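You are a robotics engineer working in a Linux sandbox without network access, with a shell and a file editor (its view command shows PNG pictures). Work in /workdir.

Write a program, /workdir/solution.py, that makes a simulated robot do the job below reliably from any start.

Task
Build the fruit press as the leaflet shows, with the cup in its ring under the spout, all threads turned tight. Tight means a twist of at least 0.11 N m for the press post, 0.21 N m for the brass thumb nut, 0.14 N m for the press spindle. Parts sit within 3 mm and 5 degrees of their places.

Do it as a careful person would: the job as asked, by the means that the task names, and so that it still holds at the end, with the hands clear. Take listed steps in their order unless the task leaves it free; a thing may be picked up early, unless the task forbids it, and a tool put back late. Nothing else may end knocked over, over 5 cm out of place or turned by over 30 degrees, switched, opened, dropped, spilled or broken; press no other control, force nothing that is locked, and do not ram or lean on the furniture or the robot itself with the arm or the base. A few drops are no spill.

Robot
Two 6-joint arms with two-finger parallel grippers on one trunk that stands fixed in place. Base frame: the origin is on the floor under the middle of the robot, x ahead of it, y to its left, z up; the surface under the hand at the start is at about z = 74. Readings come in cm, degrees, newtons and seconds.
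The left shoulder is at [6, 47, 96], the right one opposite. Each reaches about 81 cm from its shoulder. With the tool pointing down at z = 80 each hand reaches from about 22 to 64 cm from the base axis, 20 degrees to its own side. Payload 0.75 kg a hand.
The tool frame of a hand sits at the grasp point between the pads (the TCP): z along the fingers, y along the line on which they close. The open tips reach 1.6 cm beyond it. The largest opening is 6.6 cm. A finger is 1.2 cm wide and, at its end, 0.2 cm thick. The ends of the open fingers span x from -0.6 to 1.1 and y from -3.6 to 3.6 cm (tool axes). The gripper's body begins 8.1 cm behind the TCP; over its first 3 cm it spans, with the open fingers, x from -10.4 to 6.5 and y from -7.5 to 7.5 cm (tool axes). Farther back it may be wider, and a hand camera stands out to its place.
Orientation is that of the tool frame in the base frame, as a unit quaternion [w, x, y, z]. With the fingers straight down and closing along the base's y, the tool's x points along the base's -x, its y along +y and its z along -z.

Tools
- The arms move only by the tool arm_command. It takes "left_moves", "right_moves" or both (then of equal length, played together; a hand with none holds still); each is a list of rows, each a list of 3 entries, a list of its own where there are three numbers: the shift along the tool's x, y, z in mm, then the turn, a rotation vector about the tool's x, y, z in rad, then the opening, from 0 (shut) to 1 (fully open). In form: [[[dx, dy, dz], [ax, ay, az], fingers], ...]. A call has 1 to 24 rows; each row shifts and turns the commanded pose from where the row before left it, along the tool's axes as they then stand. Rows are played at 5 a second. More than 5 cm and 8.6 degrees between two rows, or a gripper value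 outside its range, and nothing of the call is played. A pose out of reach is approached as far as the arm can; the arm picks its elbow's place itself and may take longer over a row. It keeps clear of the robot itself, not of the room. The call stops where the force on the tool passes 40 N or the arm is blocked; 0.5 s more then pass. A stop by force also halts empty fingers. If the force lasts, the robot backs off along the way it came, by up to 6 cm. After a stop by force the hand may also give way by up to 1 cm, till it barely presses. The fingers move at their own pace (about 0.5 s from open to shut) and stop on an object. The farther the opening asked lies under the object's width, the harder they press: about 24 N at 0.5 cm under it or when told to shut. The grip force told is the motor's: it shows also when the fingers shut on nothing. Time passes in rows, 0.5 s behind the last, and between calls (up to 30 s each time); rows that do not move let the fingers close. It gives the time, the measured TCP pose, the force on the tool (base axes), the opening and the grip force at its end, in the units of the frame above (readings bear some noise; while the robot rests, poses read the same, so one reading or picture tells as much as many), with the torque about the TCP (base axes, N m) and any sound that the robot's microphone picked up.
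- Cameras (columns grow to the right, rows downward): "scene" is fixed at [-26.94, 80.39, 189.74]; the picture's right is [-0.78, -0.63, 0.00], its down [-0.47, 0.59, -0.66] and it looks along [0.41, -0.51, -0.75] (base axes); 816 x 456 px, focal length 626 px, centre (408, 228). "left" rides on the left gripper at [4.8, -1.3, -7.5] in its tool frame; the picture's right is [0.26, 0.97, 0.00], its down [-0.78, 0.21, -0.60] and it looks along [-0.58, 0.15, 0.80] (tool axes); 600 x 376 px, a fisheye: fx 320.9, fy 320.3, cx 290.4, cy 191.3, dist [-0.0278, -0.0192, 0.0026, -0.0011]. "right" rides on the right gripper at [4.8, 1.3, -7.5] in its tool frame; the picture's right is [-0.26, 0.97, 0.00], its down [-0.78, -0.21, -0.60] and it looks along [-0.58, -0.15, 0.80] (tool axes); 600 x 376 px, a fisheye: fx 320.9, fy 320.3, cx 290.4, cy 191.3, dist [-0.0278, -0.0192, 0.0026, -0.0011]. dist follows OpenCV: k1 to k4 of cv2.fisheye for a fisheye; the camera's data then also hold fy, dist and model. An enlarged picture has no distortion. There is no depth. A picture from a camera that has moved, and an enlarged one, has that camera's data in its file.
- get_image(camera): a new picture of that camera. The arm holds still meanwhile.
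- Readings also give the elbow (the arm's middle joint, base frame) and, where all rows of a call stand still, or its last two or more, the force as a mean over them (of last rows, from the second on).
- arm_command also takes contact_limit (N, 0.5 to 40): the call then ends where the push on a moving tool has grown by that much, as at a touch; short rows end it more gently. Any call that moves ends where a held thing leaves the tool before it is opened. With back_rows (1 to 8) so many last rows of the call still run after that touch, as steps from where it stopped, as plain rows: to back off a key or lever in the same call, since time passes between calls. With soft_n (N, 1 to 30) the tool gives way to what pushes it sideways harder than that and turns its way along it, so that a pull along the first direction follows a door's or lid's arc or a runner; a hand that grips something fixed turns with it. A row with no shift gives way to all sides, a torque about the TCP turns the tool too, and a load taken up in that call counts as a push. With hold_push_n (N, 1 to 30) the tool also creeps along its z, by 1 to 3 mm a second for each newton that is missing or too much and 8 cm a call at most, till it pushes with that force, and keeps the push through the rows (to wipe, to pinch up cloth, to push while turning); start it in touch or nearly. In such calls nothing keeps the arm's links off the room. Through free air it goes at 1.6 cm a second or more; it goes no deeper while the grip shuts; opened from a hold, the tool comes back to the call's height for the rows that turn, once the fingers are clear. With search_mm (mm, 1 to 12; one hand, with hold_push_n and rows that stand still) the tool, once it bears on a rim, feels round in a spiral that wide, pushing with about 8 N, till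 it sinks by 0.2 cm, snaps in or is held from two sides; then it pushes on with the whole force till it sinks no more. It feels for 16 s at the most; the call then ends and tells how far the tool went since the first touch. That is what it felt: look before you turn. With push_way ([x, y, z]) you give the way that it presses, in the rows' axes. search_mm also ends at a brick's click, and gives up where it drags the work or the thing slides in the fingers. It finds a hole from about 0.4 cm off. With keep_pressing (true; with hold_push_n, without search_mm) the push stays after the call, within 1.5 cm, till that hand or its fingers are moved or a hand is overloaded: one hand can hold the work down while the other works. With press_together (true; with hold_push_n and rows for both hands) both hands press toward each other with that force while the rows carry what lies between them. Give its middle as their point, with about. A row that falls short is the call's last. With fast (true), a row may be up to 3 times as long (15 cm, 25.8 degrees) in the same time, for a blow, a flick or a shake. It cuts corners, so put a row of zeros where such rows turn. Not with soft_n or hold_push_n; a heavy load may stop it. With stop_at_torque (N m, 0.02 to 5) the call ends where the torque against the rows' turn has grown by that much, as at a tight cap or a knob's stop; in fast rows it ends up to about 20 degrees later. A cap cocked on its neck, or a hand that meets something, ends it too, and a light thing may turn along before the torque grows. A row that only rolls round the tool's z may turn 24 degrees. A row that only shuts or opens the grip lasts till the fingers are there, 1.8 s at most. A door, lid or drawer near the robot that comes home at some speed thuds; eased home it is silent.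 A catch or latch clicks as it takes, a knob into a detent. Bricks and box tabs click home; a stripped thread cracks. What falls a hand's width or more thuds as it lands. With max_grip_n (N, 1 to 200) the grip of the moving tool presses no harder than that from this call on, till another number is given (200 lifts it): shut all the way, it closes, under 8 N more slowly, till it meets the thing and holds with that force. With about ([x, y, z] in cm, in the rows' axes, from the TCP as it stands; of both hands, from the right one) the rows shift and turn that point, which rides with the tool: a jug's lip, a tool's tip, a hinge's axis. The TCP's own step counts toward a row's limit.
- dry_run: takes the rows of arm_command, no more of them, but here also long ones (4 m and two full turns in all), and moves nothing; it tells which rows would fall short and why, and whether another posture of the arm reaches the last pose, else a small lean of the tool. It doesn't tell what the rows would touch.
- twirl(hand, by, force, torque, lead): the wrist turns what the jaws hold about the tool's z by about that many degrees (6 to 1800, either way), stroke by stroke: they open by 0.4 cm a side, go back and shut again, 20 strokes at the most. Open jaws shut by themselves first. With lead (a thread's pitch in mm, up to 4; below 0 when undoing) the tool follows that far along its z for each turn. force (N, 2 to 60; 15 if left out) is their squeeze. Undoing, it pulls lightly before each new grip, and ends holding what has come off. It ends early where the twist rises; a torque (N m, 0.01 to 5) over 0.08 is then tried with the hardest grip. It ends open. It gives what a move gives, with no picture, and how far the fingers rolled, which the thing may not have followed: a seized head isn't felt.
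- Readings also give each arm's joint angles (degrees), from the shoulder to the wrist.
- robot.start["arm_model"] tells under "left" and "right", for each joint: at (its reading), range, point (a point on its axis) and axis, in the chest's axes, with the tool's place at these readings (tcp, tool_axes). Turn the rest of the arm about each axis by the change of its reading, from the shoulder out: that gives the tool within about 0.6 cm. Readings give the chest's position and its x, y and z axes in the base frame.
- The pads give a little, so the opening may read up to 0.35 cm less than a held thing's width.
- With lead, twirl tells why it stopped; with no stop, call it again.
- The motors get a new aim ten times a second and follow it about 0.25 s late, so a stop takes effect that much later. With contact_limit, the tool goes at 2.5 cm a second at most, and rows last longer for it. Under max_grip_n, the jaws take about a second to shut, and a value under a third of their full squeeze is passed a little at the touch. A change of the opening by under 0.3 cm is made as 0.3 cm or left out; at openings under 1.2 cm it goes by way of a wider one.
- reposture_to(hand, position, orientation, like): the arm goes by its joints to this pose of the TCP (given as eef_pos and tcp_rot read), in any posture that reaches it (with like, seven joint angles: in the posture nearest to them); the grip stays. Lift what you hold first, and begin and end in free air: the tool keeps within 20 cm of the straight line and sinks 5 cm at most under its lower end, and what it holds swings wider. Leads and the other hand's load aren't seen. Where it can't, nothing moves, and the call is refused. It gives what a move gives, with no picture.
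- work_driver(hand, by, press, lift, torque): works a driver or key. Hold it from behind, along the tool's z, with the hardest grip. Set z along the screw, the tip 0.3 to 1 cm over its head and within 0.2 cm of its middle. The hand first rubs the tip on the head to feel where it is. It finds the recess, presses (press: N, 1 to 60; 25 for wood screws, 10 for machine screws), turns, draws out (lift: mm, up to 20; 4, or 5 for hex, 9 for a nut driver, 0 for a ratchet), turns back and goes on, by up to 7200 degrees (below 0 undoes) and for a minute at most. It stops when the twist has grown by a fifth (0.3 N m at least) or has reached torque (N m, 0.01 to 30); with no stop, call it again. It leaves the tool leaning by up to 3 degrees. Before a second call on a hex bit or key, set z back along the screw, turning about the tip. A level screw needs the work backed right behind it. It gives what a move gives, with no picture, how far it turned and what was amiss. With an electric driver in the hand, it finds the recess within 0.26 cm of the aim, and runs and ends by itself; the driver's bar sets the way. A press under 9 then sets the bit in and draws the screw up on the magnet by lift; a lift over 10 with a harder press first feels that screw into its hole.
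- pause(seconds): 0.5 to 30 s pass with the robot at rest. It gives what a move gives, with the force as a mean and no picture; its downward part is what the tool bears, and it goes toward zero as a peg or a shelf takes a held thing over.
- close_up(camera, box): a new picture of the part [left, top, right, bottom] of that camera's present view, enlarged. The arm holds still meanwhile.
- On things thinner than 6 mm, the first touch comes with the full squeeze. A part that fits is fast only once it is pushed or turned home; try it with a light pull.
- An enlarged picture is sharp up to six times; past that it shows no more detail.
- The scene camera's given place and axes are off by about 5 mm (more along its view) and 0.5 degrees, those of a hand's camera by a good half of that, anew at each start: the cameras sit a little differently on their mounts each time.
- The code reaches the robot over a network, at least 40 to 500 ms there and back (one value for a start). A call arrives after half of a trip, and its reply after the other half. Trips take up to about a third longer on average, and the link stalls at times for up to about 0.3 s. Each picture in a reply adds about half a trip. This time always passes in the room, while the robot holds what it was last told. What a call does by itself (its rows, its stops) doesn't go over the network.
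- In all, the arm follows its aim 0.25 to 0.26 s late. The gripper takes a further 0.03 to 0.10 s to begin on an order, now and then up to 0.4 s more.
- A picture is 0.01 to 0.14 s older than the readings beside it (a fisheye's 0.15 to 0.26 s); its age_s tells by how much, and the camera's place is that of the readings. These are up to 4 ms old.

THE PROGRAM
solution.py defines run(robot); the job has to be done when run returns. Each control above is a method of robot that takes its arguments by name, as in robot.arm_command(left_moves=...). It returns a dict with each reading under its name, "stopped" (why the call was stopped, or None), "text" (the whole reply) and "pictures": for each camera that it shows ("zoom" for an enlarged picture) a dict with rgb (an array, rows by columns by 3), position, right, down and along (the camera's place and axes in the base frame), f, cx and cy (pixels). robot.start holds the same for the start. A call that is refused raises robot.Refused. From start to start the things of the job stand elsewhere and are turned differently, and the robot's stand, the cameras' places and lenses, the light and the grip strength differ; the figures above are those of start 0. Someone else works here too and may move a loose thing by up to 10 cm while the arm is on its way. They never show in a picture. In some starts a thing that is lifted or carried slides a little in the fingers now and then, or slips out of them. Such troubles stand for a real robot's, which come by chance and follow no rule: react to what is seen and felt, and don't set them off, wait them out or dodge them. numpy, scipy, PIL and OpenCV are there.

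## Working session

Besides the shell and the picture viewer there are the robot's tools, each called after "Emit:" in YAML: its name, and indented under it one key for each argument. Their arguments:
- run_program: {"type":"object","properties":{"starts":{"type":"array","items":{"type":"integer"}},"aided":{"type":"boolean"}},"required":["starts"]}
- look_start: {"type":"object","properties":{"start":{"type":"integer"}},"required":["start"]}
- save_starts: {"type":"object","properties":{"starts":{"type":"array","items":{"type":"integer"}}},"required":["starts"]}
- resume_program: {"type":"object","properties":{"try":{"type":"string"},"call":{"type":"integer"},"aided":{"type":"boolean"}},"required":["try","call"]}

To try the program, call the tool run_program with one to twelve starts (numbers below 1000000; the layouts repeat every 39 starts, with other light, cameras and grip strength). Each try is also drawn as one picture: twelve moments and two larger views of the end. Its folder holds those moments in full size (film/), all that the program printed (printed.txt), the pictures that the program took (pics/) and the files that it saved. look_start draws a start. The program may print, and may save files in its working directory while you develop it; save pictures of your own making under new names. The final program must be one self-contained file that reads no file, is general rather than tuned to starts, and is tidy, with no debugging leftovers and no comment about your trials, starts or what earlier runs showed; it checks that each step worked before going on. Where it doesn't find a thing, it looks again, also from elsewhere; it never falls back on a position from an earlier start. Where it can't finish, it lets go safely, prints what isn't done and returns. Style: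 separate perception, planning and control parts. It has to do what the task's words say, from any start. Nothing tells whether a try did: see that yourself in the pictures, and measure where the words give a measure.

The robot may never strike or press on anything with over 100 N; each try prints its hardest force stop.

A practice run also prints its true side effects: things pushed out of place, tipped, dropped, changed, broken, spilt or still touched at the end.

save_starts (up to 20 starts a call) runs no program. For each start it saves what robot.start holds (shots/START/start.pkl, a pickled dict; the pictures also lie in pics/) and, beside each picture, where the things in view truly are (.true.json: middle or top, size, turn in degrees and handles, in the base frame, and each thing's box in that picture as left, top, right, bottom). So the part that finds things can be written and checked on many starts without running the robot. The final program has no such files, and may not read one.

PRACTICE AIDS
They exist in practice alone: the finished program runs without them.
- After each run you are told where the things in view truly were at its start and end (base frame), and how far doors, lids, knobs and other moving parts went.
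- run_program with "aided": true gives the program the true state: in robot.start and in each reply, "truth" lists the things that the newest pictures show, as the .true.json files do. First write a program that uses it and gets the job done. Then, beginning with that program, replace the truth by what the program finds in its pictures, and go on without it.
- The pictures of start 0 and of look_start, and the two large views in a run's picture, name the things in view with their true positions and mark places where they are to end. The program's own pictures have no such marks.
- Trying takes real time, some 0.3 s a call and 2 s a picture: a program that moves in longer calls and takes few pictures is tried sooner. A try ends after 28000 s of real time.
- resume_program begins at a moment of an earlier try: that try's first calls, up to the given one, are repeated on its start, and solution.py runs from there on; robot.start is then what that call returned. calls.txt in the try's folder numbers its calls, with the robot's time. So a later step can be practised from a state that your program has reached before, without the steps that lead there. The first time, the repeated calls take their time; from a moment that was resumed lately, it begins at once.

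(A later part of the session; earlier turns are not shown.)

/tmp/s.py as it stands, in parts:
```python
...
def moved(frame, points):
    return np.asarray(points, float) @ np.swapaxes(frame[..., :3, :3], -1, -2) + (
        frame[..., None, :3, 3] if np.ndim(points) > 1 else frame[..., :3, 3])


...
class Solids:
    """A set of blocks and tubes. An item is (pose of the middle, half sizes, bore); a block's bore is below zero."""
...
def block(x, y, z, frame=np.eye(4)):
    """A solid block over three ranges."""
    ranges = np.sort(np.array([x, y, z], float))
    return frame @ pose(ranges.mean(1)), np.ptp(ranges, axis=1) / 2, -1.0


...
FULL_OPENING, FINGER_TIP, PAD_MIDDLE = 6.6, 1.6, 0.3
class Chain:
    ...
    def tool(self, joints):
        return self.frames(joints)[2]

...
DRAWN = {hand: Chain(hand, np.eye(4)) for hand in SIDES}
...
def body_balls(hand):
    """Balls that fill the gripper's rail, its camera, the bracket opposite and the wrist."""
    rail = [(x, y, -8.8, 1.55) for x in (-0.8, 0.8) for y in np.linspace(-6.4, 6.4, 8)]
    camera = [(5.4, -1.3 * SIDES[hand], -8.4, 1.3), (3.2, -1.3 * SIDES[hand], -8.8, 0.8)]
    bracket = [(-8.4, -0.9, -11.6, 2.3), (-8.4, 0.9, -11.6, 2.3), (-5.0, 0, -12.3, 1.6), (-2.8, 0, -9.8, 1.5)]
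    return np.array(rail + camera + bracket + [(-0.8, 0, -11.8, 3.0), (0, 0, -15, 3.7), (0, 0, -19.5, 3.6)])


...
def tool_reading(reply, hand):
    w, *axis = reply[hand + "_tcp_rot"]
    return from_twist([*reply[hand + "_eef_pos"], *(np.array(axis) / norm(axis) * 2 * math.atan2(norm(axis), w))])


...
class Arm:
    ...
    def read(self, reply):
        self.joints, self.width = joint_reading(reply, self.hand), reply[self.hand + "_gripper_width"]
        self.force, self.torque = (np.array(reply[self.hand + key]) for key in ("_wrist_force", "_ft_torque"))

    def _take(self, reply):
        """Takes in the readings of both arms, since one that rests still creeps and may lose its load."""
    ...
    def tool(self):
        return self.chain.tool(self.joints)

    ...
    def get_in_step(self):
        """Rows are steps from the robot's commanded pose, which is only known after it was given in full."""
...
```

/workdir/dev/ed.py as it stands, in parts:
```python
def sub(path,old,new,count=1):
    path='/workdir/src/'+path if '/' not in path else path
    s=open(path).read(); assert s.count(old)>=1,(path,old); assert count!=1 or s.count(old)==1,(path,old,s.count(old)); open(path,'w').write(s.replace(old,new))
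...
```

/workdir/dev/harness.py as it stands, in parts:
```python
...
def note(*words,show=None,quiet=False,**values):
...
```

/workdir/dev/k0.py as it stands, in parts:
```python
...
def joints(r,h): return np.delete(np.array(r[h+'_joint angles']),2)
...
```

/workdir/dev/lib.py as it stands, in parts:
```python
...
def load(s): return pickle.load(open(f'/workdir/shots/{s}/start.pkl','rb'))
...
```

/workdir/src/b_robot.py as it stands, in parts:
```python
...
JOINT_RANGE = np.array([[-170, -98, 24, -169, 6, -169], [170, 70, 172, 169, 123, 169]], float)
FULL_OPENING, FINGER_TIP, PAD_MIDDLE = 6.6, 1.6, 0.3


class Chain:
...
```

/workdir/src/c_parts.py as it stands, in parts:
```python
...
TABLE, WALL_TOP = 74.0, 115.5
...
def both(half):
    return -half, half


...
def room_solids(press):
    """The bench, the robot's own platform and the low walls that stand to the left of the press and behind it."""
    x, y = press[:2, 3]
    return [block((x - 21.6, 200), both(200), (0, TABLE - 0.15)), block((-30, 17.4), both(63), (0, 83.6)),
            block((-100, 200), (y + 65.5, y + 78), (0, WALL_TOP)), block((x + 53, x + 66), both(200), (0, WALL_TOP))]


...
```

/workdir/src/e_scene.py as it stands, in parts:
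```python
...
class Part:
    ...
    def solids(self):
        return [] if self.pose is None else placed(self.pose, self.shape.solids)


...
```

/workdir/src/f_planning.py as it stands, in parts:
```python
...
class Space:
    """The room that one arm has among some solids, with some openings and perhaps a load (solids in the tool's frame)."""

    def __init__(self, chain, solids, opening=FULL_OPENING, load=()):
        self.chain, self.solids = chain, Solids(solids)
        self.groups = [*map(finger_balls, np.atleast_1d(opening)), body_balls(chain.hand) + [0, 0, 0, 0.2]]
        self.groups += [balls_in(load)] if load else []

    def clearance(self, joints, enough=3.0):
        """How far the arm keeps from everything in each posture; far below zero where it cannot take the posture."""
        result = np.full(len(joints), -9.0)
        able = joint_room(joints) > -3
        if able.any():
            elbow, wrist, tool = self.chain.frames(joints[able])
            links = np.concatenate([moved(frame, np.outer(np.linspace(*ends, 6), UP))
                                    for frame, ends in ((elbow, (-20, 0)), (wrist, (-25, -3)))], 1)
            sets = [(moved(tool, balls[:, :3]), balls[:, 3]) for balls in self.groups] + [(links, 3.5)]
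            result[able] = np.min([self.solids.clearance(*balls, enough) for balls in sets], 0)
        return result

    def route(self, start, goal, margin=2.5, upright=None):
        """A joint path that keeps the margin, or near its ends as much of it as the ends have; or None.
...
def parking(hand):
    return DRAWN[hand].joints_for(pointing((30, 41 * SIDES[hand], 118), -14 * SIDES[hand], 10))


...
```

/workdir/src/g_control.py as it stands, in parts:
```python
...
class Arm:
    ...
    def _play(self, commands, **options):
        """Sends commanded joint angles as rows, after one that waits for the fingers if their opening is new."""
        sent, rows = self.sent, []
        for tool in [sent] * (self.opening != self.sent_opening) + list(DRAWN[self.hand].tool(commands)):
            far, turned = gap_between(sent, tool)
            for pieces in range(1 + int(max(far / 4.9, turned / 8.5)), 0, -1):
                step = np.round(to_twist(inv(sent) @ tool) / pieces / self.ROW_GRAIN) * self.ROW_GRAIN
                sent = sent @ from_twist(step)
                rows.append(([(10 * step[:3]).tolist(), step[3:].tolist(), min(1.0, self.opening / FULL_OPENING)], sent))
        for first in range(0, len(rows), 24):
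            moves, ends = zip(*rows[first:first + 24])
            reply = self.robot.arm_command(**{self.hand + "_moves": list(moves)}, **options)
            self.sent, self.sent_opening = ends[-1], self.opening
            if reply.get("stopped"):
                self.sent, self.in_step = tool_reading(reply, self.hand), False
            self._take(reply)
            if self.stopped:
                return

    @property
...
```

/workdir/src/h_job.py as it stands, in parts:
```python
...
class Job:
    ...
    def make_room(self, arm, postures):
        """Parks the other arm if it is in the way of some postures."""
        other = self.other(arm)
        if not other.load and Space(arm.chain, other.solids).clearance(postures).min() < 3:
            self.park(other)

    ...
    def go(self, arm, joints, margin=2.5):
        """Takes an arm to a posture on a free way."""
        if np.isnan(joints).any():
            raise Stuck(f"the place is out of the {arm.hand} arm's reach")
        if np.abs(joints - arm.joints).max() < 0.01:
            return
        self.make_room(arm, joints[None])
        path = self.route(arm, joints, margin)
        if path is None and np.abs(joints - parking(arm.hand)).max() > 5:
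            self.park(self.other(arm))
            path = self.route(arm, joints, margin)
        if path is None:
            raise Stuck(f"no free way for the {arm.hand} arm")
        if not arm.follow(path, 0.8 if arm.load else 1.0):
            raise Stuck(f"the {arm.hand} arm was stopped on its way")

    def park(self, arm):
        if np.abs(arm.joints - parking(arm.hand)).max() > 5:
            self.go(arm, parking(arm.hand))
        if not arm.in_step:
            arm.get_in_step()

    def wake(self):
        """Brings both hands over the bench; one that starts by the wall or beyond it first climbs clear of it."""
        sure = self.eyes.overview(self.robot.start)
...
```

```bash
cd /workdir; export OMP_NUM_THREADS=1 OPENBLAS_NUM_THREADS=1; cp -r src dev/old/src_ctx10; cat dev/ed.py; python - <<'E'
exec(open('/workdir/dev/ed.py').read())
sub('c_parts','''    return [block((x - 21.6, 200), both(200), (0, TABLE - 0.15)), block((-30, 17.4), both(63), (0, 83.6)),
''','''    return [block((x - 21.6, 200), both(200), (0, TABLE - 0.15)), PLATFORM,
''')
sub('b_robot','''FULL_OPENING, FINGER_TIP, PAD_MIDDLE = 6.6, 1.6, 0.3
''','''FULL_OPENING, FINGER_TIP, PAD_MIDDLE = 6.6, 1.6, 0.3
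PLATFORM = block((-30, 17.4), both(63), (0, 83.6))
''')
sub('f_planning','''        self.chain, self.solids = chain, Solids(solids)
        self.groups = [*map(finger_balls, np.atleast_1d(opening)), body_balls(chain.hand) + [0, 0, 0, 0.2]]
''','''        self.chain, self.solids, self.body = chain, Solids(solids), body_balls(chain.hand) + [0, 0, 0, 0.2]
        self.groups = [*map(finger_balls, np.atleast_1d(opening)), self.body]
''')
sub('f_planning','''        """How far the arm keeps from everything in each posture; far below zero where it cannot take the posture."""''',
'''        """How far the arm keeps from everything in each posture; far below zero where it cannot take the posture.

        The robot goes by its drawing when it keeps a hand off its platform."""''')
sub('f_planning','''            result[able] = np.min([self.solids.clearance(*balls, enough) for balls in sets], 0)
''','''            drawn = moved(DRAWN[self.chain.hand].tool(joints[able]), self.body[:, :3]), self.body[:, 3]
            result[able] = np.min([self.solids.clearance(*balls, enough) for balls in sets] + [self.OWN.clearance(*drawn, enough)], 0)
''')
sub('f_planning','''(solids in the tool's frame)."""

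''','''(solids in the tool's frame)."""

    OWN = Solids([PLATFORM])

''')
sub('g_control','''            if reply.get("stopped"):
                self.sent, self.in_step = tool_reading(reply, self.hand), False
            self._take(reply)
            if self.stopped:
                return
''','''            fell_short = "out of reach" in reply["text"]
            if reply.get("stopped") or fell_short:
                self.sent, self.in_step = tool_reading(reply, self.hand), False
            self._take(reply)
            if self.stopped:
                return
            if fell_short:
                note("fell short")
                return self.get_in_step()
''')
sub('h_job','''        self.make_room(arm, joints[None])
        path = self.route(arm, joints, margin)
        if path is None and''','''        if not arm.in_step:
            arm.get_in_step()
        self.make_room(arm, joints[None])
        path = self.route(arm, joints, margin)
        if path is None and''')
sub('h_job','''            self.go(arm, parking(arm.hand))
        if not arm.in_step:
            arm.get_in_step()
''','''            self.go(arm, parking(arm.hand))
            arm.get_in_step()
''')
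E
cat dev/t63.py; cat dev/use.sh; python -c "
import pickle;d=pickle.load(open('/workdir/dev/layouts.pkl','rb'));print(type(d),list(d.items())[0] if isinstance(d,dict) else d[0])" | cut -c1-600
```

```text
def sub(path,old,new,count=1):
    path='/workdir/src/'+path if '/' not in path else path
    s=open(path).read(); assert s.count(old)>=1,(path,old); assert count!=1 or s.count(old)==1,(path,old,s.count(old)); open(path,'w').write(s.replace(old,new))
def cut(path,first,last,new):
    """replace from marker first up to (not incl.) marker last (None = end)"""
    path='/workdir/src/'+path if '/' not in path else path
    s=open(path).read(); a=s.index(first); b=len(s) if last is None else s.index(last,a); open(path,'w').write(s[:a]+new+s[b:])
exec(open('/workdir/dev/lib.py').read())
NOTE['save']=False
B=pickle.load(open('dev/bases.pkl','rb')); LAY=pickle.load(open('dev/layouts.pkl','rb'))
class Cal: pass
def world(s):
    c=Cal(); c.press=standing(*B[s][:2,3],74); c.chains=DRAWN; W=World(c); put_truth(W,LAY[s]); W.surveyed=True; W.leaflet.pose=c.press@shift(25,-28,0)
    W.spindle.pose=W.post_rack.pose@SPINDLE_SEAT@turn('z',90)
    for f in glob.glob('/workdir/runs/035_*start%d'%s)+glob.glob('/workdir/runs/035_*_%d'%s):
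        g=glob.glob(f+'/state/*survey*')
        if g:
            O=load_state(g[0],None).world
            if O.spindle.pose is not None: W.spindle.pose=O.spindle.pose
            if O.leaflet.pose is not None: W.leaflet.pose=O.leaflet.pose
    if os.path.exists('dev/spindles.pkl'): W.spindle.pose=pickle.load(open('dev/spindles.pkl','rb')).get(s,W.spindle.pose)
    return W
def step(W,shape,target):
    out=''; held=None
    for attempt in range(6):
        if held is None:
            pk=plan_pick(W,W.supply(shape),target)
            if not np.isfinite(pk.cost): return out+'NOGRIP'
            out+='%s%.0f'%(pk.hand[0],pk.cost); part=pk.part; held=(pk.hand,pk.grip); W.take_out(part,None)
        hand,grip=held; T=target.within(W.press)
        c=putting_costs(DRAWN[hand],W.obstacles(),shape,[grip],T)[0].min()
        if c<=AWKWARD:
            W.build_in(part,target.home,target); return out+('' if len(out)<3 else '=%.0f'%c)
        o=other_hand(hand); costs=putting_costs(DRAWN[o],W.obstacles(),shape,shape.grips,T).min((1,2))
        met=meeting(DRAWN[hand],DRAWN[o],grip,shape,np.where(costs<AWKWARD-1,costs,np.inf),W.obstacles())
        if met: held=(o,met[2]); out+='>H'; continue
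        spot=plan_rest(W,DRAWN[hand],part,grip,target)
        if spot is None: return out+'NOREST'
        part.pose=spot; held=None; out+='>R%s'%(inv(W.press)@spot)[:2,3].round(0)
    return out+'LOOP'
if __name__=='__main__':
  for s in map(int,sys.argv[1:]):
    W=world(s); r=[]; t0=time.process_time(); worst=0
    for k,(shape,target) in enumerate(STEPS):
        t1=time.process_time(); x=step(W,shape,target); worst=max(worst,time.process_time()-t1)
        if len(x)>2 or x[1]>'3': r.append(f"{target.name.replace('stave at ','s').replace(' degrees','')}:{x}")
        part=W.seated(target)
        if not part: W.build_in(W.supply(shape)[0],target.home,target); part=W.seated(target)
        if target.thread:
            ends=[W.press@target.seats[0],W.press@target.home]
            if target.thread.hold:
                sw=[x for x in [plan_sweep(c,W.obstacles([part]),ends,target.thread.hold) for c in DRAWN.values()] if x]
                if not sw: r.append(target.name+':NOSWEEP')
                elif np.ptp(max(sw).bearings)<90: r.append(target.name+':span%d'%np.ptp(max(sw).bearings))
            else:
                cr=[x for x in [plan_crank(c,W.obstacles([part]),ends[0][:3,3],ends[1][:3,3]) for c in DRAWN.values()] if x]
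                r.append('crank:'+('%s%d'%(max(cr).hand[0],max(cr).tilt) if cr else 'NONE'))
    print(s,B[s][:2,3].round(0),'%ds/%d'%(time.process_time()-t0,worst),' '.join(r),flush=True)
#!/bin/bash
# dev solution.py = src + harness + given experiment files
cd /workdir; cat src/*.py dev/harness.py "$@" > solution.py; echo "np.set_printoptions(suppress=True,linewidth=200,precision=2)" >> solution.py; python dev/lint.py solution.py
<class 'dict'> (0, [{'name': 'oak stave', 'centre': [44.0, 48.4, 79.7], 'size': [1.0, 2.9, 9.8], 'yaw': -76.0, 'tilt': 0, 'foot_top_z': [74.8, 84.6], 'box': [597, 84, 626, 126]}, {'name': 'oak stave', 'centre': [45.1, 44.3, 79.7], 'size': [1.0, 2.9, 9.8], 'yaw': -76.0, 'tilt': 0, 'foot_top_z': [74.8, 84.6], 'box': [585, 90, 620, 131]}, {'name': 'oak stave', 'centre': [46.1, 40.3, 79.7], 'size': [1.0, 2.9, 9.8], 'yaw': -76.0, 'tilt': 0, 'foot_top_z': [74.8, 84.6], 'box': [572, 96, 601, 127]}, {'name': 'oak stave', 'centre': [47.2, 36.2, 79.7], 'size': [1.0, 2.9, 9.8], 'yaw': -76.0, 'tilt': 0, 'Traceback (most recent call last):
  File "<stdin>", line 2, in <module>
  File "<string>", line 3, in sub
FileNotFoundError: [Errno 2] No such file or directory: '/workdir/src/c_parts'
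```

```bash
cd /workdir; cat src/c_parts.py
```

```text
# ======================================================================================================================
# The parts, each in a frame at the middle of its underside
# ======================================================================================================================

TABLE, WALL_TOP = 74.0, 115.5


def rectangle(x, y):
    return np.array([(x[0], y[0]), (x[1], y[0]), (x[1], y[1]), (x[0], y[1])], float)


def polygon(apothem, count):
    angles = np.arange(count) * 2 * np.pi / count
    return np.c_[np.cos(angles), np.sin(angles)] * apothem / np.cos(np.pi / count)


def both(half):
    return -half, half


def balls_in(solids):
    """Balls that roughly fill some solids."""
    balls = []
    for middle, half, bore in solids:
        if bore > 0 or (bore == 0 and half[0] > 1.5 * half[2]):
            radius = max(0.45, min(half[2], (half[0] - bore) / 2))
            rim = half[0] - min(radius, (half[0] - bore) / 2)
            spots = [(*at, z) for at in polygon(rim, 14) * np.cos(np.pi / 14) for z in {*both(max(0, half[2] - radius))}]
        else:
            radius = half.min()
            spots = itertools.product(*(np.linspace(*both(h - radius), math.ceil(min(12, h / radius - 0.1))) for h in half))
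        balls += [(*moved(middle, spot), radius) for spot in spots]
    return np.array(balls).reshape(-1, 4)


def leaning(height, raised):
    """The ways in which fingers that come a little from one side tip a part as they shut on it at some height."""
    return [shift(z=raised) @ turn("x", lean) @ shift(z=-height) for lean in (*both(7), *both(11))]


Grip = namedtuple("Grip", "tool width cost")
ALL_TILTS, TOP_TILTS = np.arange(-130, 131, 10), np.r_[-60:0:10, 0:66:5]


class Shape:
    """What a part is like: points on its edges, round sides, spots of colour, the solids that fill it and its grips.

    An edge's sign tells that it is brighter on its left (1) or right (-1); a key edge is level and easy to see."""

    def __init__(self, spacing, period=360, weight=0.0, least_support=0.45):
        self.spacing, self.period, self.weight, self.least_support = spacing, period, weight, least_support
        self.edges, self.rounds, self.spots, self.solids, self.grips = np.zeros((0, 8)), [], [], [], []
        self.symmetries, self.leans = turn("z", np.arange(0, 360, period or 10)), []
        self.lying, self.rests, self.stance = self, [], np.eye(4)

    def _add(self, points, ways, sign, key, frame):
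        rows = np.c_[moved(frame, points), ways @ frame[:3, :3].T, np.tile([sign, key], (len(points), 1))]
        self.edges = np.vstack([self.edges, rows])

    def line(self, start, end, sign=0, key=False, frame=np.eye(4)):
        way = np.subtract(end, start)
        count = max(3, round(norm(way) / self.spacing))
        shares = (np.arange(count)[:, None] + 1) / (count + 1)
        self._add(start + way * shares, np.tile(way / norm(way), (count, 1)), sign, key, frame)

    def loop(self, corners, z, sign=0, key=False, frame=np.eye(4)):
        for start, end in zip(corners, np.roll(corners, -1, 0)):
            self.line((*start, z), (*end, z), sign, key, frame)

    def circle(self, radius, z, sign=0, key=False, frame=np.eye(4), span=180):
        count = max(10, round(radius * np.radians(2 * span) / self.spacing))
        angles = np.radians(span) * ((2 * np.arange(count) + 1) / count - 1)
        cos, sin = np.cos(angles), np.sin(angles)
        self._add(np.c_[radius * cos, radius * sin, 0 * cos + z], np.c_[-sin, cos, 0 * cos], sign, key, frame)

    def box(self, x, y, z, key=False, frame=np.eye(4)):
        self.solids.append(block(x, y, z, frame))
        self.loop(rectangle(x, y), z[0], frame=frame)
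        self.loop(rectangle(x, y), z[1], key=key, frame=frame)
        for corner in rectangle(x, y):
            self.line((*corner, z[0]), (*corner, z[1]), frame=frame)

    def side(self, radius, z, bore=0.0, frame=np.eye(4), sign=0):
        self.solids.append(tube(radius, z, bore, frame))
        self.rounds.append((frame, radius, np.linspace(*z, max(2, round(np.ptp(z) / self.spacing)) + 2)[1:-1], sign))

    def rod(self, radius, z, bore=0.0, key=False, frame=np.eye(4)):
        self.side(radius, z, bore, frame)
        self.circle(radius, z[0], frame=frame)
        self.circle(radius, z[1], key=key, frame=frame)
        if bore:
            self.circle(bore, z[1], key=key, frame=frame)

    def paint(self, colour, corners, z):
        self.spots += [(colour, np.array([*corner, z])) for corner in corners]

    def grip(self, width, place, bearings, tilts, depth, cost=0.0):
        """Grips across a width at a place, as far as the hand keeps clear of the rest of the part."""
        tools = pinching(place, *grid(bearings, tilts), depth)
        balls = np.vstack([finger_balls(width + 0.6), body_balls("left"), body_balls("right")])
        rooms = [Solids(self.solids).clearance(moved(tools @ shift(z=-back), balls[:, :3]), balls[:, 3], 1) for back in (0, 1, 3)]
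        self.grips += [Grip(tool, width, cost) for tool in tools[np.min(rooms, 0) > 0.18]]

    def joined(self, others):
        """This shape together with others, each given with its pose."""
        whole = Shape(self.spacing, self.period)
        for shape, frame in [(self, np.eye(4)), *others]:
            rows = np.c_[moved(frame, shape.edges[:, :3]), shape.edges[:, 3:6] @ frame[:3, :3].T, shape.edges[:, 6:]]
            whole.edges = np.vstack([whole.edges, rows])
            whole.rounds += [(frame @ inner, *rest) for inner, *rest in shape.rounds]
            whole.spots += [(colour, moved(frame, point)) for colour, point in shape.spots]
            whole.solids += placed(frame, shape.solids)
        return whole

    def laid(self, rest):
        """How this shape looks when it lies in one of its rests."""
        shape = Shape(self.spacing).joined([(self.lying, rest)])
        shape.edges[:, 7] = 0
        return shape

    def corners(self):
        return np.vstack([corners_of(solid) for solid in self.solids])

    def keys(self):
        """Points and directions of the key edges; where none are named, of the level ones that show from above."""
        if self.edges[:, 7].any():
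            return self.edges[self.edges[:, 7] > 0]
        points, ways, _ = self.outline(300 * UP)
        return np.c_[points, ways][(np.abs(ways[:, 2]) < 0.4) & ~Solids(self.solids).hide(300 * UP, points)]

    @property
    def middle(self):
        return (self.corners.min(0) + self.corners.max(0)) / 2

    def outline(self, eye):
        """Points, directions and signs of all edges, with those that the round sides show to this eye."""
        rows = [self.edges[:, :7]]
        for frame, radius, heights, sign in self.rounds:
            x, y, _ = moved(inv(frame), eye)
            for side in (1, -1) if math.hypot(x, y) > radius else ():
                angle = math.atan2(y, x) + side * math.acos(radius / math.hypot(x, y))
                points = np.c_[np.tile([radius * math.cos(angle), radius * math.sin(angle)], (len(heights), 1)), heights]
                rows.append(np.c_[moved(frame, points), np.tile([*(side * frame[:3, 2]), sign], (len(heights), 1))])
        rows = np.vstack(rows)
        return rows[:, :3], rows[:, 3:6], rows[:, 6]


BOARD_TOP, TRAY_FLOOR, LUG_TOP, SLOT_TOP, STUD_TOP = 1.2, 5.68, 6.98, 7.49, 8.1
SLOT_RADIUS, STUD_SPAN, RING_PLACE = 5.9, 10.8, -12.2
SLOT_BEARINGS = (54, 18, -18, -54, -90), (-126, -162, 162, 126, 90)
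STAVE_HALF, STAVE_LENGTH = (0.5, 1.45), 9.8
POST_SHOULDER, POST_LENGTH, YOKE_HEIGHT, BUSH_TOP, BAR_HEIGHT = 11.2, 13.8, 1.55, 2.0, 8.07


def base_shape():
    shape = Shape(0.7)
    shape.circle(8.79, 6.99, key=True, span=165)
    shape.circle(8.38, 6.99, -1, span=165)
    shape.circle(8.78, 4.98, span=165)
    shape.loop(polygon(6.84, 10), SLOT_TOP, 1, key=True)
    shape.loop(polygon(5.05, 10), SLOT_TOP, -1, key=True)
    shape.loop(polygon(5.05, 10), TRAY_FLOOR, 1)
    for bearing in sum(SLOT_BEARINGS, ()):
        shape.loop(rectangle((5.364, 6.433), both(1.495)), SLOT_TOP, -1, frame=turn("z", bearing))
        shape.solids.append(block((5.05, 6.84), both(1.9), (TRAY_FLOOR, SLOT_TOP), turn("z", bearing)))
    shape.loop(rectangle((-15.87, 9.89), both(13.4)), BOARD_TOP - 0.03, key=True)
    shape.circle(2.99, BOARD_TOP, -1, key=True, frame=shift(RING_PLACE))
    shape.circle(3.3, BOARD_TOP, 1, frame=shift(RING_PLACE))
    for side in (1, -1):
        for x in both(1.43):
            shape.line((x, side * 8.8, 6.85), (x, side * 12.32, 6.85), key=True)
            shape.line((x, side * 8.8, 5.17), (x, side * 12.32, 5.17))
        shape.line((-1.43, side * 12.32, 6.85), (1.43, side * 12.32, 6.85), key=True)
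        shape.solids.append(block(both(1.43), (side * 8.4, side * 12.32), (5.17, 6.85)))
        shape.side(0.36, (LUG_TOP, STUD_TOP), frame=shift(y=side * STUD_SPAN))
        shape.circle(0.3, STUD_TOP, frame=shift(y=side * STUD_SPAN))
        for y in (1.33, 0.97):
            shape.line((-8.8, side * y, 6.65), (-11.2, side * y, 6.65))
        for x in (-14.45, 8.46):
            shape.circle(0.41, BOARD_TOP + 0.1, frame=shift(x, side * 11.97))
        shape.paint("red", [(0, side * 9.5), (-10, side * 0.6)], LUG_TOP)
        shape.paint("wood", [(-14, side * 9), (-9, side * 11), (-14, side * 5), (7, side * 11)], BOARD_TOP)
    shape.solids += [tube(8.79, (5.0, 6.99), 8.38), tube(8.79, (5.0, TRAY_FLOOR)), tube(6.5, (BOARD_TOP, 5.0)),
                     block((-11.2, -8.6), both(1.33), (5.0, 6.65)), block((-15.87, 9.89), both(13.4), (0, BOARD_TOP - 0.03))]
    shape.paint("red", [*polygon(3, 8), *polygon(1.2, 4)], TRAY_FLOOR + 0.8)
    return shape


def stave_shape():
    shape, (x, y) = Shape(0.6, 180, weight=0.25), STAVE_HALF
    shape.solids.append(block(both(x), both(y), (0.1, STAVE_LENGTH - 0.1)))
    for z in (0.15, STAVE_LENGTH - 0.15):
        shape.loop(rectangle(both(x), both(y)), z)
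    shape.loop(rectangle(both(x - 0.15), both(y - 0.15)), STAVE_LENGTH, key=True)
    for corner in rectangle(both(x), both(y)):
        shape.line((*corner, 0.15), (*corner, STAVE_LENGTH - 0.15))
    shape.lying, shape.rests = shape.joined([]), [shift(-4.9, 0, x) @ turn("y", 90)]
    shape.lying.spots += [("wood", np.array([-x, aside, z])) for aside in both(0.7) for z in (1, 4.9, 8.8)]
    shape.paint("wood", [(0, 0)], STAVE_LENGTH)
    for aside in (-0.5, 0, 0.5):
        shape.grip(2 * x, (0, aside, STAVE_LENGTH - 1.1), [90], TOP_TILTS, 0.8, abs(aside) / 2)
    shape.grip(2 * y, (0, 0, STAVE_LENGTH - 1.0), [0], TOP_TILTS, 0.7, 0.5)
    shape.grip(2 * y, (0, 0, STAVE_LENGTH - 0.45), [0], TOP_TILTS, 0.3, 1.0)
    shape.grip(2 * y, (0, 0, STAVE_LENGTH - 3.0), [0], ALL_TILTS, 0.3, 1.5)
    shape.grip(2 * x, (0, 0, STAVE_LENGTH - 3.0), [90], ALL_TILTS, 0.8, 1.0)
    upside_down = shift(z=STAVE_LENGTH) @ turn("x", 180)
    shape.symmetries = np.concatenate([shape.symmetries, upside_down @ shape.symmetries])
    return shape


def stave_rack_shape():
    shape = Shape(0.7, 180)
    shape.box(both(10.76), both(5.3), (0, 2.58), key=True)
    shape.paint("wood", [(x, y) for x in (-10, -6.3, -2.1, 2.1, 6.3, 10) for y in (-4.5, 0, 4.5)], 2.58)
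    return shape


def ram_shape():
    shape = Shape(0.5, 0, weight=0.6)
    shape.rod(4.88, (0, 1.3), key=True)
    shape.side(1.39, (1.3, 10.6))
    shape.circle(1.39, 1.3)
    shape.side(1.5, (10.6, 11.2))
    shape.circle(1.5, 10.6)
    shape.circle(1.42, 11.2, key=True)
    shape.lying, shape.rests = shape.joined([]), [shift(-4, 0, 5.04) @ turn("y", 108.85)]
    shape.lying.spots += [("wood", z * UP) for z in (1, 3, 5, 7, 9)]
    shape.paint("wood", polygon(3.6, 8), 1.3)
    shape.paint("plain", polygon(0.4, 3), 11.2)
    shape.grip(2.9, (0, 0, 10.3), [0], TOP_TILTS, 0.8)
    shape.grip(2.8, (0, 0, 6.5), [0], ALL_TILTS, 0.7, 0.5)
    return shape


def cup_shape():
    shape = Shape(0.4, 0, weight=0.4)
    shape.side(2.68, (0, 3.1), 2.5)
    shape.circle(2.68, 0.05)
    shape.rod(2.78, (3.11, 3.4), 2.5, key=True)
    shape.solids.append(tube(2.68, (0, 0.2)))
    shape.paint("plain", polygon(1.5, 6), 3.4)
    shape.grip(5.45, (0, 0, 2.5), [0], TOP_TILTS, 0.6)
    shape.grip(5.45, (0, 0, 2.75), [0], np.arange(40, 61, 3), 0.45, 0.7)
    shape.leans = leaning(2.6, 2.6)
    return shape


def hoop_shape():
    shape = Shape(0.6, 180, weight=0.6)
    shape.side(7.09, (0, 1.6), 6.75)
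    shape.solids.append(tube(7.09, (1.3, 1.6), 5.56))
    shape.circle(7.09, 0)
    shape.circle(7.09, 1.6, key=True)
    shape.circle(5.56, 1.6, key=True)
    for side in (1, -1):
        shape.box(both(1.15), sorted((side * 7.0, side * 8.8)), (0.35, 1.55), key=True)
        shape.paint("dark", [(x, side * y) for x in both(0.5) for y in (7.6, 8.3)], 1.6)
    shape.paint("dark", polygon(6.1, 12), 1.6)
    shape.paint("light", [*polygon(3, 4), *polygon(9, 6)], 1.6)
    for bearing in range(-72, 73, 36):
        shape.grip(1.53, moved(turn("z", bearing), (6.32, 0, 1.4)), [bearing + 90], TOP_TILTS, 0.45)
    shape.grip(2.3, (0, 8.1, 1.0), [90], TOP_TILTS, 0.5, 3.5)
    return shape


def yoke_shape():
    shape = Shape(0.6, 180, weight=1.2)
    shape.box(both(12.4), both(1.5), (0, YOKE_HEIGHT), key=True)
    shape.rod(1.4, (YOKE_HEIGHT, BUSH_TOP), 0.75, key=True)
    for side in (1, -1):
        shape.circle(0.44, YOKE_HEIGHT, -1, frame=shift(side * STUD_SPAN))
        shape.paint("red", [(side * x, y) for x in (3, 6, 9, 11.8) for y in both(0.8)], YOKE_HEIGHT)
    for x in (-4.5, -2.5, 0, 2.5, 4.5):
        shape.grip(3.0, (x, 0, 0.9), [0], TOP_TILTS, 0.5, abs(x) / 2.5)
    shape.leans = leaning(0.9, 1.05)
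    return shape


def post_rack_shape():
    shape = Shape(0.6, 180)
    shape.box(both(12.9), both(2.8), (0, 2.8), key=True)
    shape.paint("wood", [(x, y) for x in (-12.1, -8.3, -2.5, 2.5, 8.3, 12.1) for y in both(1.9)], 2.8)
    return shape


def post_shape():
    shape = Shape(0.5, 0, weight=0.9)
    shape.rod(0.9, (0, POST_SHOULDER))
    shape.side(0.38, (POST_SHOULDER, POST_LENGTH - 0.1))
    shape.circle(0.3, POST_LENGTH)
    shape.lying, shape.rests = shape.joined([]), [shift(-6.5, 0, 0.9) @ turn("y", 90)]
    shape.lying.spots += [("metal", z * UP) for z in (1, 4, 7, 10)]
    shape.paint("plain", polygon(0.5, 3), POST_SHOULDER)
    shape.grip(1.8, (0, 0, 10.3), [0], ALL_TILTS, 0.6)
    shape.grip(1.8, (0, 0, 6.0), [0], ALL_TILTS, 0.6, 0.3)
    return shape


def nut_shape():
    shape = Shape(0.35, 0, weight=0.3)
    shape.rod(0.92, (0, 0.4))
    shape.side(1.5, (0.45, 1.45), 0.44)
    shape.circle(1.41, 1.5, key=True)
    shape.circle(0.44, 1.5, key=True)
    shape.paint("wood", polygon(0.8, 3), 1.5)
    shape.grip(3.0, (0, 0, 1.05), [0], TOP_TILTS, 0.5)
    return shape


def spindle_shape(shine=0):
    """With shine, the metal is taken to be brighter than the shade that surrounds it on the bench."""
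    shape = Shape(0.4, 180, weight=0.8, least_support=0.37)
    shape.side(0.68, (0.15, 6.9), sign=shine)
    shape.circle(0.48, 0)
    shape.side(1.29, (6.95, 9.05), sign=-shine)
    for z in (6.9, 9.1):
        shape.circle(1.17, z)
    for side in (1, -1):
        shape.side(0.49, (1.3, 4.13), frame=shift(z=BAR_HEIGHT) @ turn("y", side * 90), sign=shine)
        shape.circle(0.42, 4.17, frame=shift(z=BAR_HEIGHT) @ turn("y", side * 90))
    for z in (7.5, 8.5):
        shape.paint("dark", [(x, 0) for x in both(0.6)], z)
    if shine:
        shape.paint("metal", [(x, 0) for x in (*both(2.4), *both(3.4))], BAR_HEIGHT)
        shape.spots += [("metal", z * UP) for z in (1, 2.5, 4, 5.5)]
        return shape
    shape.grip(2.6, (0, 0, BAR_HEIGHT + 0.15), np.arange(-30, 31, 15), TOP_TILTS, 1.1)
    for z, cost in ((5.4, 0.7), (4.0, 1.2)):
        shape.grip(1.4, (0, 0, z), np.arange(0, 180, 15), ALL_TILTS, 0.45, cost)
    shape.lying, shape.rests = spindle_shape(shine=1), [shift(-5, 0, 0.65) @ turn("y", 85) @ turn("z", 90)]
    shape.stance = shape.rests[0]
    return shape


def leaflet_shape():
    shape, lean = Shape(1.5), turn("y", 30)
    shape.solids += [block((0, 0.3), both(21), (0, 29.7), lean), block((6, 17), both(21), (0, 10))]
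    for z in (0, 29.7):
        shape.line((0, -21, z), (0, 21, z), key=True, frame=lean)
    for y in both(21):
        shape.line((0, y, 0), (0, y, 29.7), frame=lean)
    for z in (0.8, 28.9):
        shape.spots += [("paper", moved(lean, (0, y, z))) for y in (-20.3, -15, -10, -5, 0, 20.3)]
    shape.spots += [("paper", moved(lean, (0, y, 15))) for y in both(20.4)]
    return shape


def room_solids(press):
    """The bench, the robot's own platform and the low walls that stand to the left of the press and behind it."""
    x, y = press[:2, 3]
    return [block((x - 21.6, 200), both(200), (0, TABLE - 0.15)), block((-30, 17.4), both(63), (0, 83.6)),
            block((-100, 200), (y + 65.5, y + 78), (0, WALL_TOP)), block((x + 53, x + 66), both(200), (0, WALL_TOP))]


BASE, STAVE, STAVE_RACK, RAM, CUP = base_shape(), stave_shape(), stave_rack_shape(), ram_shape(), cup_shape()
HOOP, YOKE, POST_RACK, POST, NUT = hoop_shape(), yoke_shape(), post_rack_shape(), post_shape(), nut_shape()
SPINDLE, LEAFLET = spindle_shape(), leaflet_shape()
SPINDLE_SEAT = shift(z=0.5)
STAVE_SEATS = [shift(4.2 * i, 2.8 * j, 0.8) for j in (1, -1) for i in range(-2, 3)]
POST_SEATS = [shift(10.5 * side, 0, 2.8) for side in (1, -1)]
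NUT_SEATS = [shift(5.6 * side, 0, 2.8) for side in (1, -1)]

# How a round part is held for turning, and a thread: turns from its first to its end, cm a turn, N m when tight.
Hold = namedtuple("Hold", "width height depth")
Thread = namedtuple("Thread", "hold turns pitch twist")
POST_THREAD, NUT_THREAD = Thread(Hold(1.8, 10.3, 0.8), 4, 0.125, 0.11), Thread(Hold(3.0, 1.05, 0.5), 6.5, 0.125, 0.21)
SPINDLE_THREAD = Thread(None, 4, 0.6, 0.14)
STAVE_TOP, YOKE_LEVEL = TRAY_FLOOR + STAVE_LENGTH, LUG_TOP + POST_SHOULDER
POST_TOP = LUG_TOP + POST_LENGTH


class Target(namedtuple("Target", "name seats costs mouth hover play thread lead_in", defaults=[UP, 0.1, None, 0])):
    """Where a part is to go in the press: the poses at which it may be let go and their costs, the height at which it
    first meets the press, the shift from there to where it hovers, by how much it may miss the mouth, its thread and
    how far that has to be turned before the part stays on it."""

    @property
    def home(self):
        return self.seats[0] @ shift(z=-self.thread.turns * self.thread.pitch if self.thread else 0)

    def way_out(self, frame):
        """The shift that takes a part from a pose by its seat to where it hovers."""
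        return self.hover + UP * max(0, self.mouth - frame[2, 3])

    def within(self, press):
        return self._replace(seats=[press @ seat for seat in self.seats], mouth=self.mouth + press[2, 3])

    def holds(self, shape, frame):
        """Whether a part with this pose sits in its place, or on the thread that leads there."""
        offs = inv(self.seats[0]) @ frame @ shape.symmetries
        off = offs[gap_between(np.eye(4), offs)[1].argmin()]
        askew = gap_between(np.eye(4), off)[1] if shape.period and not self.thread else lean_of(off)
        return norm(off[:2, 3]) < 0.3 and askew < 5 and (self.home - self.seats[0])[2, 3] - 0.3 < off[2, 3] < 0.25


def stave_target(bearing):
    seat = turn("z", bearing) @ shift(SLOT_RADIUS, 0, TRAY_FLOOR)
    return Target(f"stave at {bearing} degrees", [seat, shift(z=1.15) @ seat], [0, 0.5], SLOT_TOP, play=0.12)


def post_target(hand):
    return Target(f"{hand} post", [shift(0, SIDES[hand] * STUD_SPAN, LUG_TOP + 0.5)], [0], STUD_TOP, thread=POST_THREAD)


def nut_target(hand):
    seat = shift(0, SIDES[hand] * STUD_SPAN, YOKE_LEVEL + YOKE_HEIGHT + 0.8)
    return Target(f"{hand} nut", [seat], [0], POST_TOP, thread=NUT_THREAD)


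HOOP_TARGET = Target("hoop", shift(z=STAVE_TOP - np.array([1.35, 0.4])), [0, 0], STAVE_TOP, play=0.15)
RAM_TARGET = Target("ram", [shift(z=TRAY_FLOOR)], [0], SLOT_TOP, 9.8 * UP, 0.13)
YOKE_TARGET = Target("yoke", [standing(0, 0, YOKE_LEVEL, 90)], [0], POST_TOP)
SPINDLE_TARGET = Target("spindle", standing(0, 0, YOKE_LEVEL + 1.08, np.arange(0, 180, 15)), [0] * 12,
                        YOKE_LEVEL + BUSH_TOP, play=0.13, thread=SPINDLE_THREAD, lead_in=45)
CUP_TARGET = Target("cup", [shift(RING_PLACE, 0, BOARD_TOP)], [0], BOARD_TOP, np.array([-3.0, 0, 1.0]), 0.13)

# The leaflet's steps, in its order.
STEPS = [*((STAVE, stave_target(bearing)) for bearing in sum(SLOT_BEARINGS, ())), (HOOP, HOOP_TARGET), (RAM, RAM_TARGET),
         *((POST, post_target(hand)) for hand in SIDES), (YOKE, YOKE_TARGET), *((NUT, nut_target(hand)) for hand in SIDES),
         (SPINDLE, SPINDLE_TARGET), (CUP, CUP_TARGET)]
```

```bash
cd /workdir; export OMP_NUM_THREADS=1 OPENBLAS_NUM_THREADS=1; sed -i "s|path='/workdir/src/'+path if '/' not in path else path|path='/workdir/src/'+path.removesuffix('.py')+'.py' if '/' not in path else path|" dev/ed.py; python - <<'E'
exec(open('/workdir/dev/ed.py').read())
sub('c_parts','''    return [block((x - 21.6, 200), both(200), (0, TABLE - 0.15)), block((-30, 17.4), both(63), (0, 83.6)),
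''','''    return [block((x - 21.6, 200), both(200), (0, TABLE - 0.15)), PLATFORM,
''')
sub('c_parts','''TABLE, WALL_TOP = 74.0, 115.5
''','''TABLE, WALL_TOP = 74.0, 115.5
PLATFORM = block((-30, 17.4), (-63, 63), (0, 83.6))
''')
sub('f_planning','''        self.chain, self.solids = chain, Solids(solids)
        self.groups = [*map(finger_balls, np.atleast_1d(opening)), body_balls(chain.hand) + [0, 0, 0, 0.2]]
''','''        self.chain, self.solids, self.body = chain, Solids(solids), body_balls(chain.hand) + [0, 0, 0, 0.2]
        self.groups = [*map(finger_balls, np.atleast_1d(opening)), self.body]
''')
sub('f_planning','''        """How far the arm keeps from everything in each posture; far below zero where it cannot take the posture."""''',
'''        """How far the arm keeps from everything in each posture; far below zero where it cannot take the posture.

        The robot goes by its drawing when it keeps a hand off its own platform."""''')
sub('f_planning','''            result[able] = np.min([self.solids.clearance(*balls, enough) for balls in sets], 0)
''','''            drawn = moved(DRAWN[self.chain.hand].tool(joints[able]), self.body[:, :3]), self.body[:, 3]
            result[able] = np.min([self.solids.clearance(*balls, enough) for balls in sets] + [self.OWN.clearance(*drawn, enough)], 0)
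''')
sub('f_planning','''(solids in the tool's frame)."""

''','''(solids in the tool's frame)."""

    OWN = Solids([PLATFORM])

''')
sub('g_control','''            if reply.get("stopped"):
                self.sent, self.in_step = tool_reading(reply, self.hand), False
            self._take(reply)
            if self.stopped:
                return
''','''            fell_short = "out of reach" in reply["text"]
            if reply.get("stopped") or fell_short:
                self.sent, self.in_step = tool_reading(reply, self.hand), False
            self._take(reply)
            if self.stopped:
                return
            if fell_short:
                note("fell short")
                self.get_in_step()
                return
''')
sub('h_job','''        self.make_room(arm, joints[None])
        path = self.route(arm, joints, margin)
        if path is None and''','''        if not arm.in_step:
            arm.get_in_step()
        self.make_room(arm, joints[None])
        path = self.route(arm, joints, margin)
        if path is None and''')
sub('h_job','''            self.go(arm, parking(arm.hand))
        if not arm.in_step:
            arm.get_in_step()
''','''            self.go(arm, parking(arm.hand))
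            arm.get_in_step()
''')
E
cat src/a_geometry.py | sed -n 95,185p; grep -h "^calls" runs/037_start*/printed.txt; (timeout 500 python dev/t63.py 35 34 3 32 > /tmp/a.txt &  timeout 500 python dev/t63.py 0 4 7 27 36 > /tmp/b.txt; wait; cat /tmp/a.txt /tmp/b.txt)
```

```text
    return left @ right


def yaw_of(frame):
    return math.degrees(math.atan2(frame[1, 0], frame[0, 0]))


def lean_of(frame):
    return math.degrees(math.acos(min(1.0, frame[2, 2])))


def wrapped(degrees, period=360):
    return (degrees + period / 2) % period - period / 2


def gap_between(first, second):
    """How far two poses are apart, in cm and in degrees."""
    twist = to_twist(inv(first) @ second)
    return norm(twist[..., :3], axis=-1), np.degrees(norm(twist[..., 3:], axis=-1))


def between(first, second, shares):
    twist = to_twist(inv(first) @ second)
    return np.array([first @ from_twist(twist * share) for share in shares])


class Solids:
    """A set of blocks and tubes. An item is (pose of the middle, half sizes, bore); a block's bore is below zero."""

    def __init__(self, items):
        self.inward = inv(np.array([item[0] for item in items]).reshape(-1, 4, 4))
        self.half = np.array([item[1] for item in items], float).reshape(-1, 1, 3)
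        self.bore = np.array([item[2] for item in items], float).reshape(-1, 1)

    def _distances(self, points, chosen):
        local, half, bore = moved(self.inward[chosen], points), self.half[chosen], self.bore[chosen]
        over = np.abs(local) - half
        radius = np.hypot(local[..., 0], local[..., 1])
        wall = np.maximum(radius - half[..., 0], np.where(bore > 0, bore - radius, -np.inf))
        x, y, z = np.where(bore < 0, over[..., 0], wall), np.where(bore < 0, over[..., 1], wall.clip(None, 0)), over[..., 2]
        outside = np.sqrt(x.clip(0) ** 2 + y.clip(0) ** 2 + z.clip(0) ** 2)
        return outside + np.maximum(np.maximum(x, z), np.where(bore < 0, y, x)).clip(None, 0)

    def clearance(self, centres, radii, enough):
        """For each set of balls, their least distance to the solids, up to the distance that is enough."""
        result = np.full(len(centres), float(enough))
        middles = centres.mean(1)
        extent = (norm(centres - middles[:, None], axis=2) + radii).max(1)
        near = self._distances(middles, slice(None)) < extent + enough
        for k in np.flatnonzero(near.any(1)):
            sets = np.flatnonzero(near[k])
            distances = self._distances(centres[sets].reshape(-1, 3), [k]).reshape(len(sets), -1)
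            result[sets] = np.minimum(result[sets], (distances - radii).min(1))
        return result

    def hide(self, eye, points, skin=0.03):
        """Which points cannot be seen from the eye."""
        start = moved(self.inward, [eye])
        ray = moved(self.inward, points) - start + 1e-9
        half = self.half - skin
        ends = (-half - start) / ray, (half - start) / ray
        enter, leave = np.minimum(*ends).max(2).clip(0), np.maximum(*ends).min(2).clip(None, 1)
        square = (ray[..., :2] ** 2).sum(2)
        nearest = -(ray[..., :2] * start[..., :2]).sum(2) / square
        miss = ((start[..., :2] + nearest[..., None] * ray[..., :2]) ** 2).sum(2)
        outer = np.where(self.bore < 0, np.inf, np.sqrt((half[..., 0] ** 2 - miss).clip(0) / square))
        inner = np.where(self.bore > 0, np.sqrt(((self.bore + skin) ** 2 - miss).clip(0) / square), 0)
        enter, leave = np.maximum(enter, nearest - outer), np.minimum(leave, nearest + outer)
        return ((enter < np.minimum(leave, nearest - inner)) | (np.maximum(enter, nearest + inner) < leave)).any(0)


def block(x, y, z, frame=np.eye(4)):
    """A solid block over three ranges."""
    ranges = np.sort(np.array([x, y, z], float))
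    return frame @ pose(ranges.mean(1)), np.ptp(ranges, axis=1) / 2, -1.0


def tube(radius, z, bore=0.0, frame=np.eye(4)):
    return frame @ shift(z=np.mean(z)), np.array([radius, radius, np.ptp(z) / 2]), bore


def corners_of(item):
    middle, half, bore = item
    around = np.sqrt(2 if bore < 0 else 1.17) * np.exp(1j * np.pi / 4 * np.arange(1, 9, 2 if bore < 0 else 1))
    return moved(middle, [half * [at.real, at.imag, z] for at in around for z in (-1, 1)])


def placed(frame, items):
    return [(frame @ middle, half, bore) for middle, half, bore in items]


calls 2073 cpu 183
calls 322 cpu 52
calls 2080 cpu 173
calls 388 cpu 60
calls 1840 cpu 167
calls 468 cpu 77
calls 1062 cpu 103
calls 2037 cpu 156
calls 2029 cpu 168
calls 429 cpu 70
calls 1827 cpu 165
35 [41.  7.] 7s/1 crank:l10
34 [40. 15.] 7s/1 spindle:r4 crank:l0
3 [41. -1.] 8s/1 crank:r25
32 [41. -3.] 9s/2 crank:r20
0 [41. 10.] 7s/1 spindle:NOGRIP crank:l5
4 [41.  1.] 7s/1 spindle:NOGRIP crank:l25
7 [40.  1.] 8s/1 spindle:NOGRIP crank:l20
27 [42. -0.] 8s/1 crank:r25
36 [41.  4.] 7s/1 crank:l15
```

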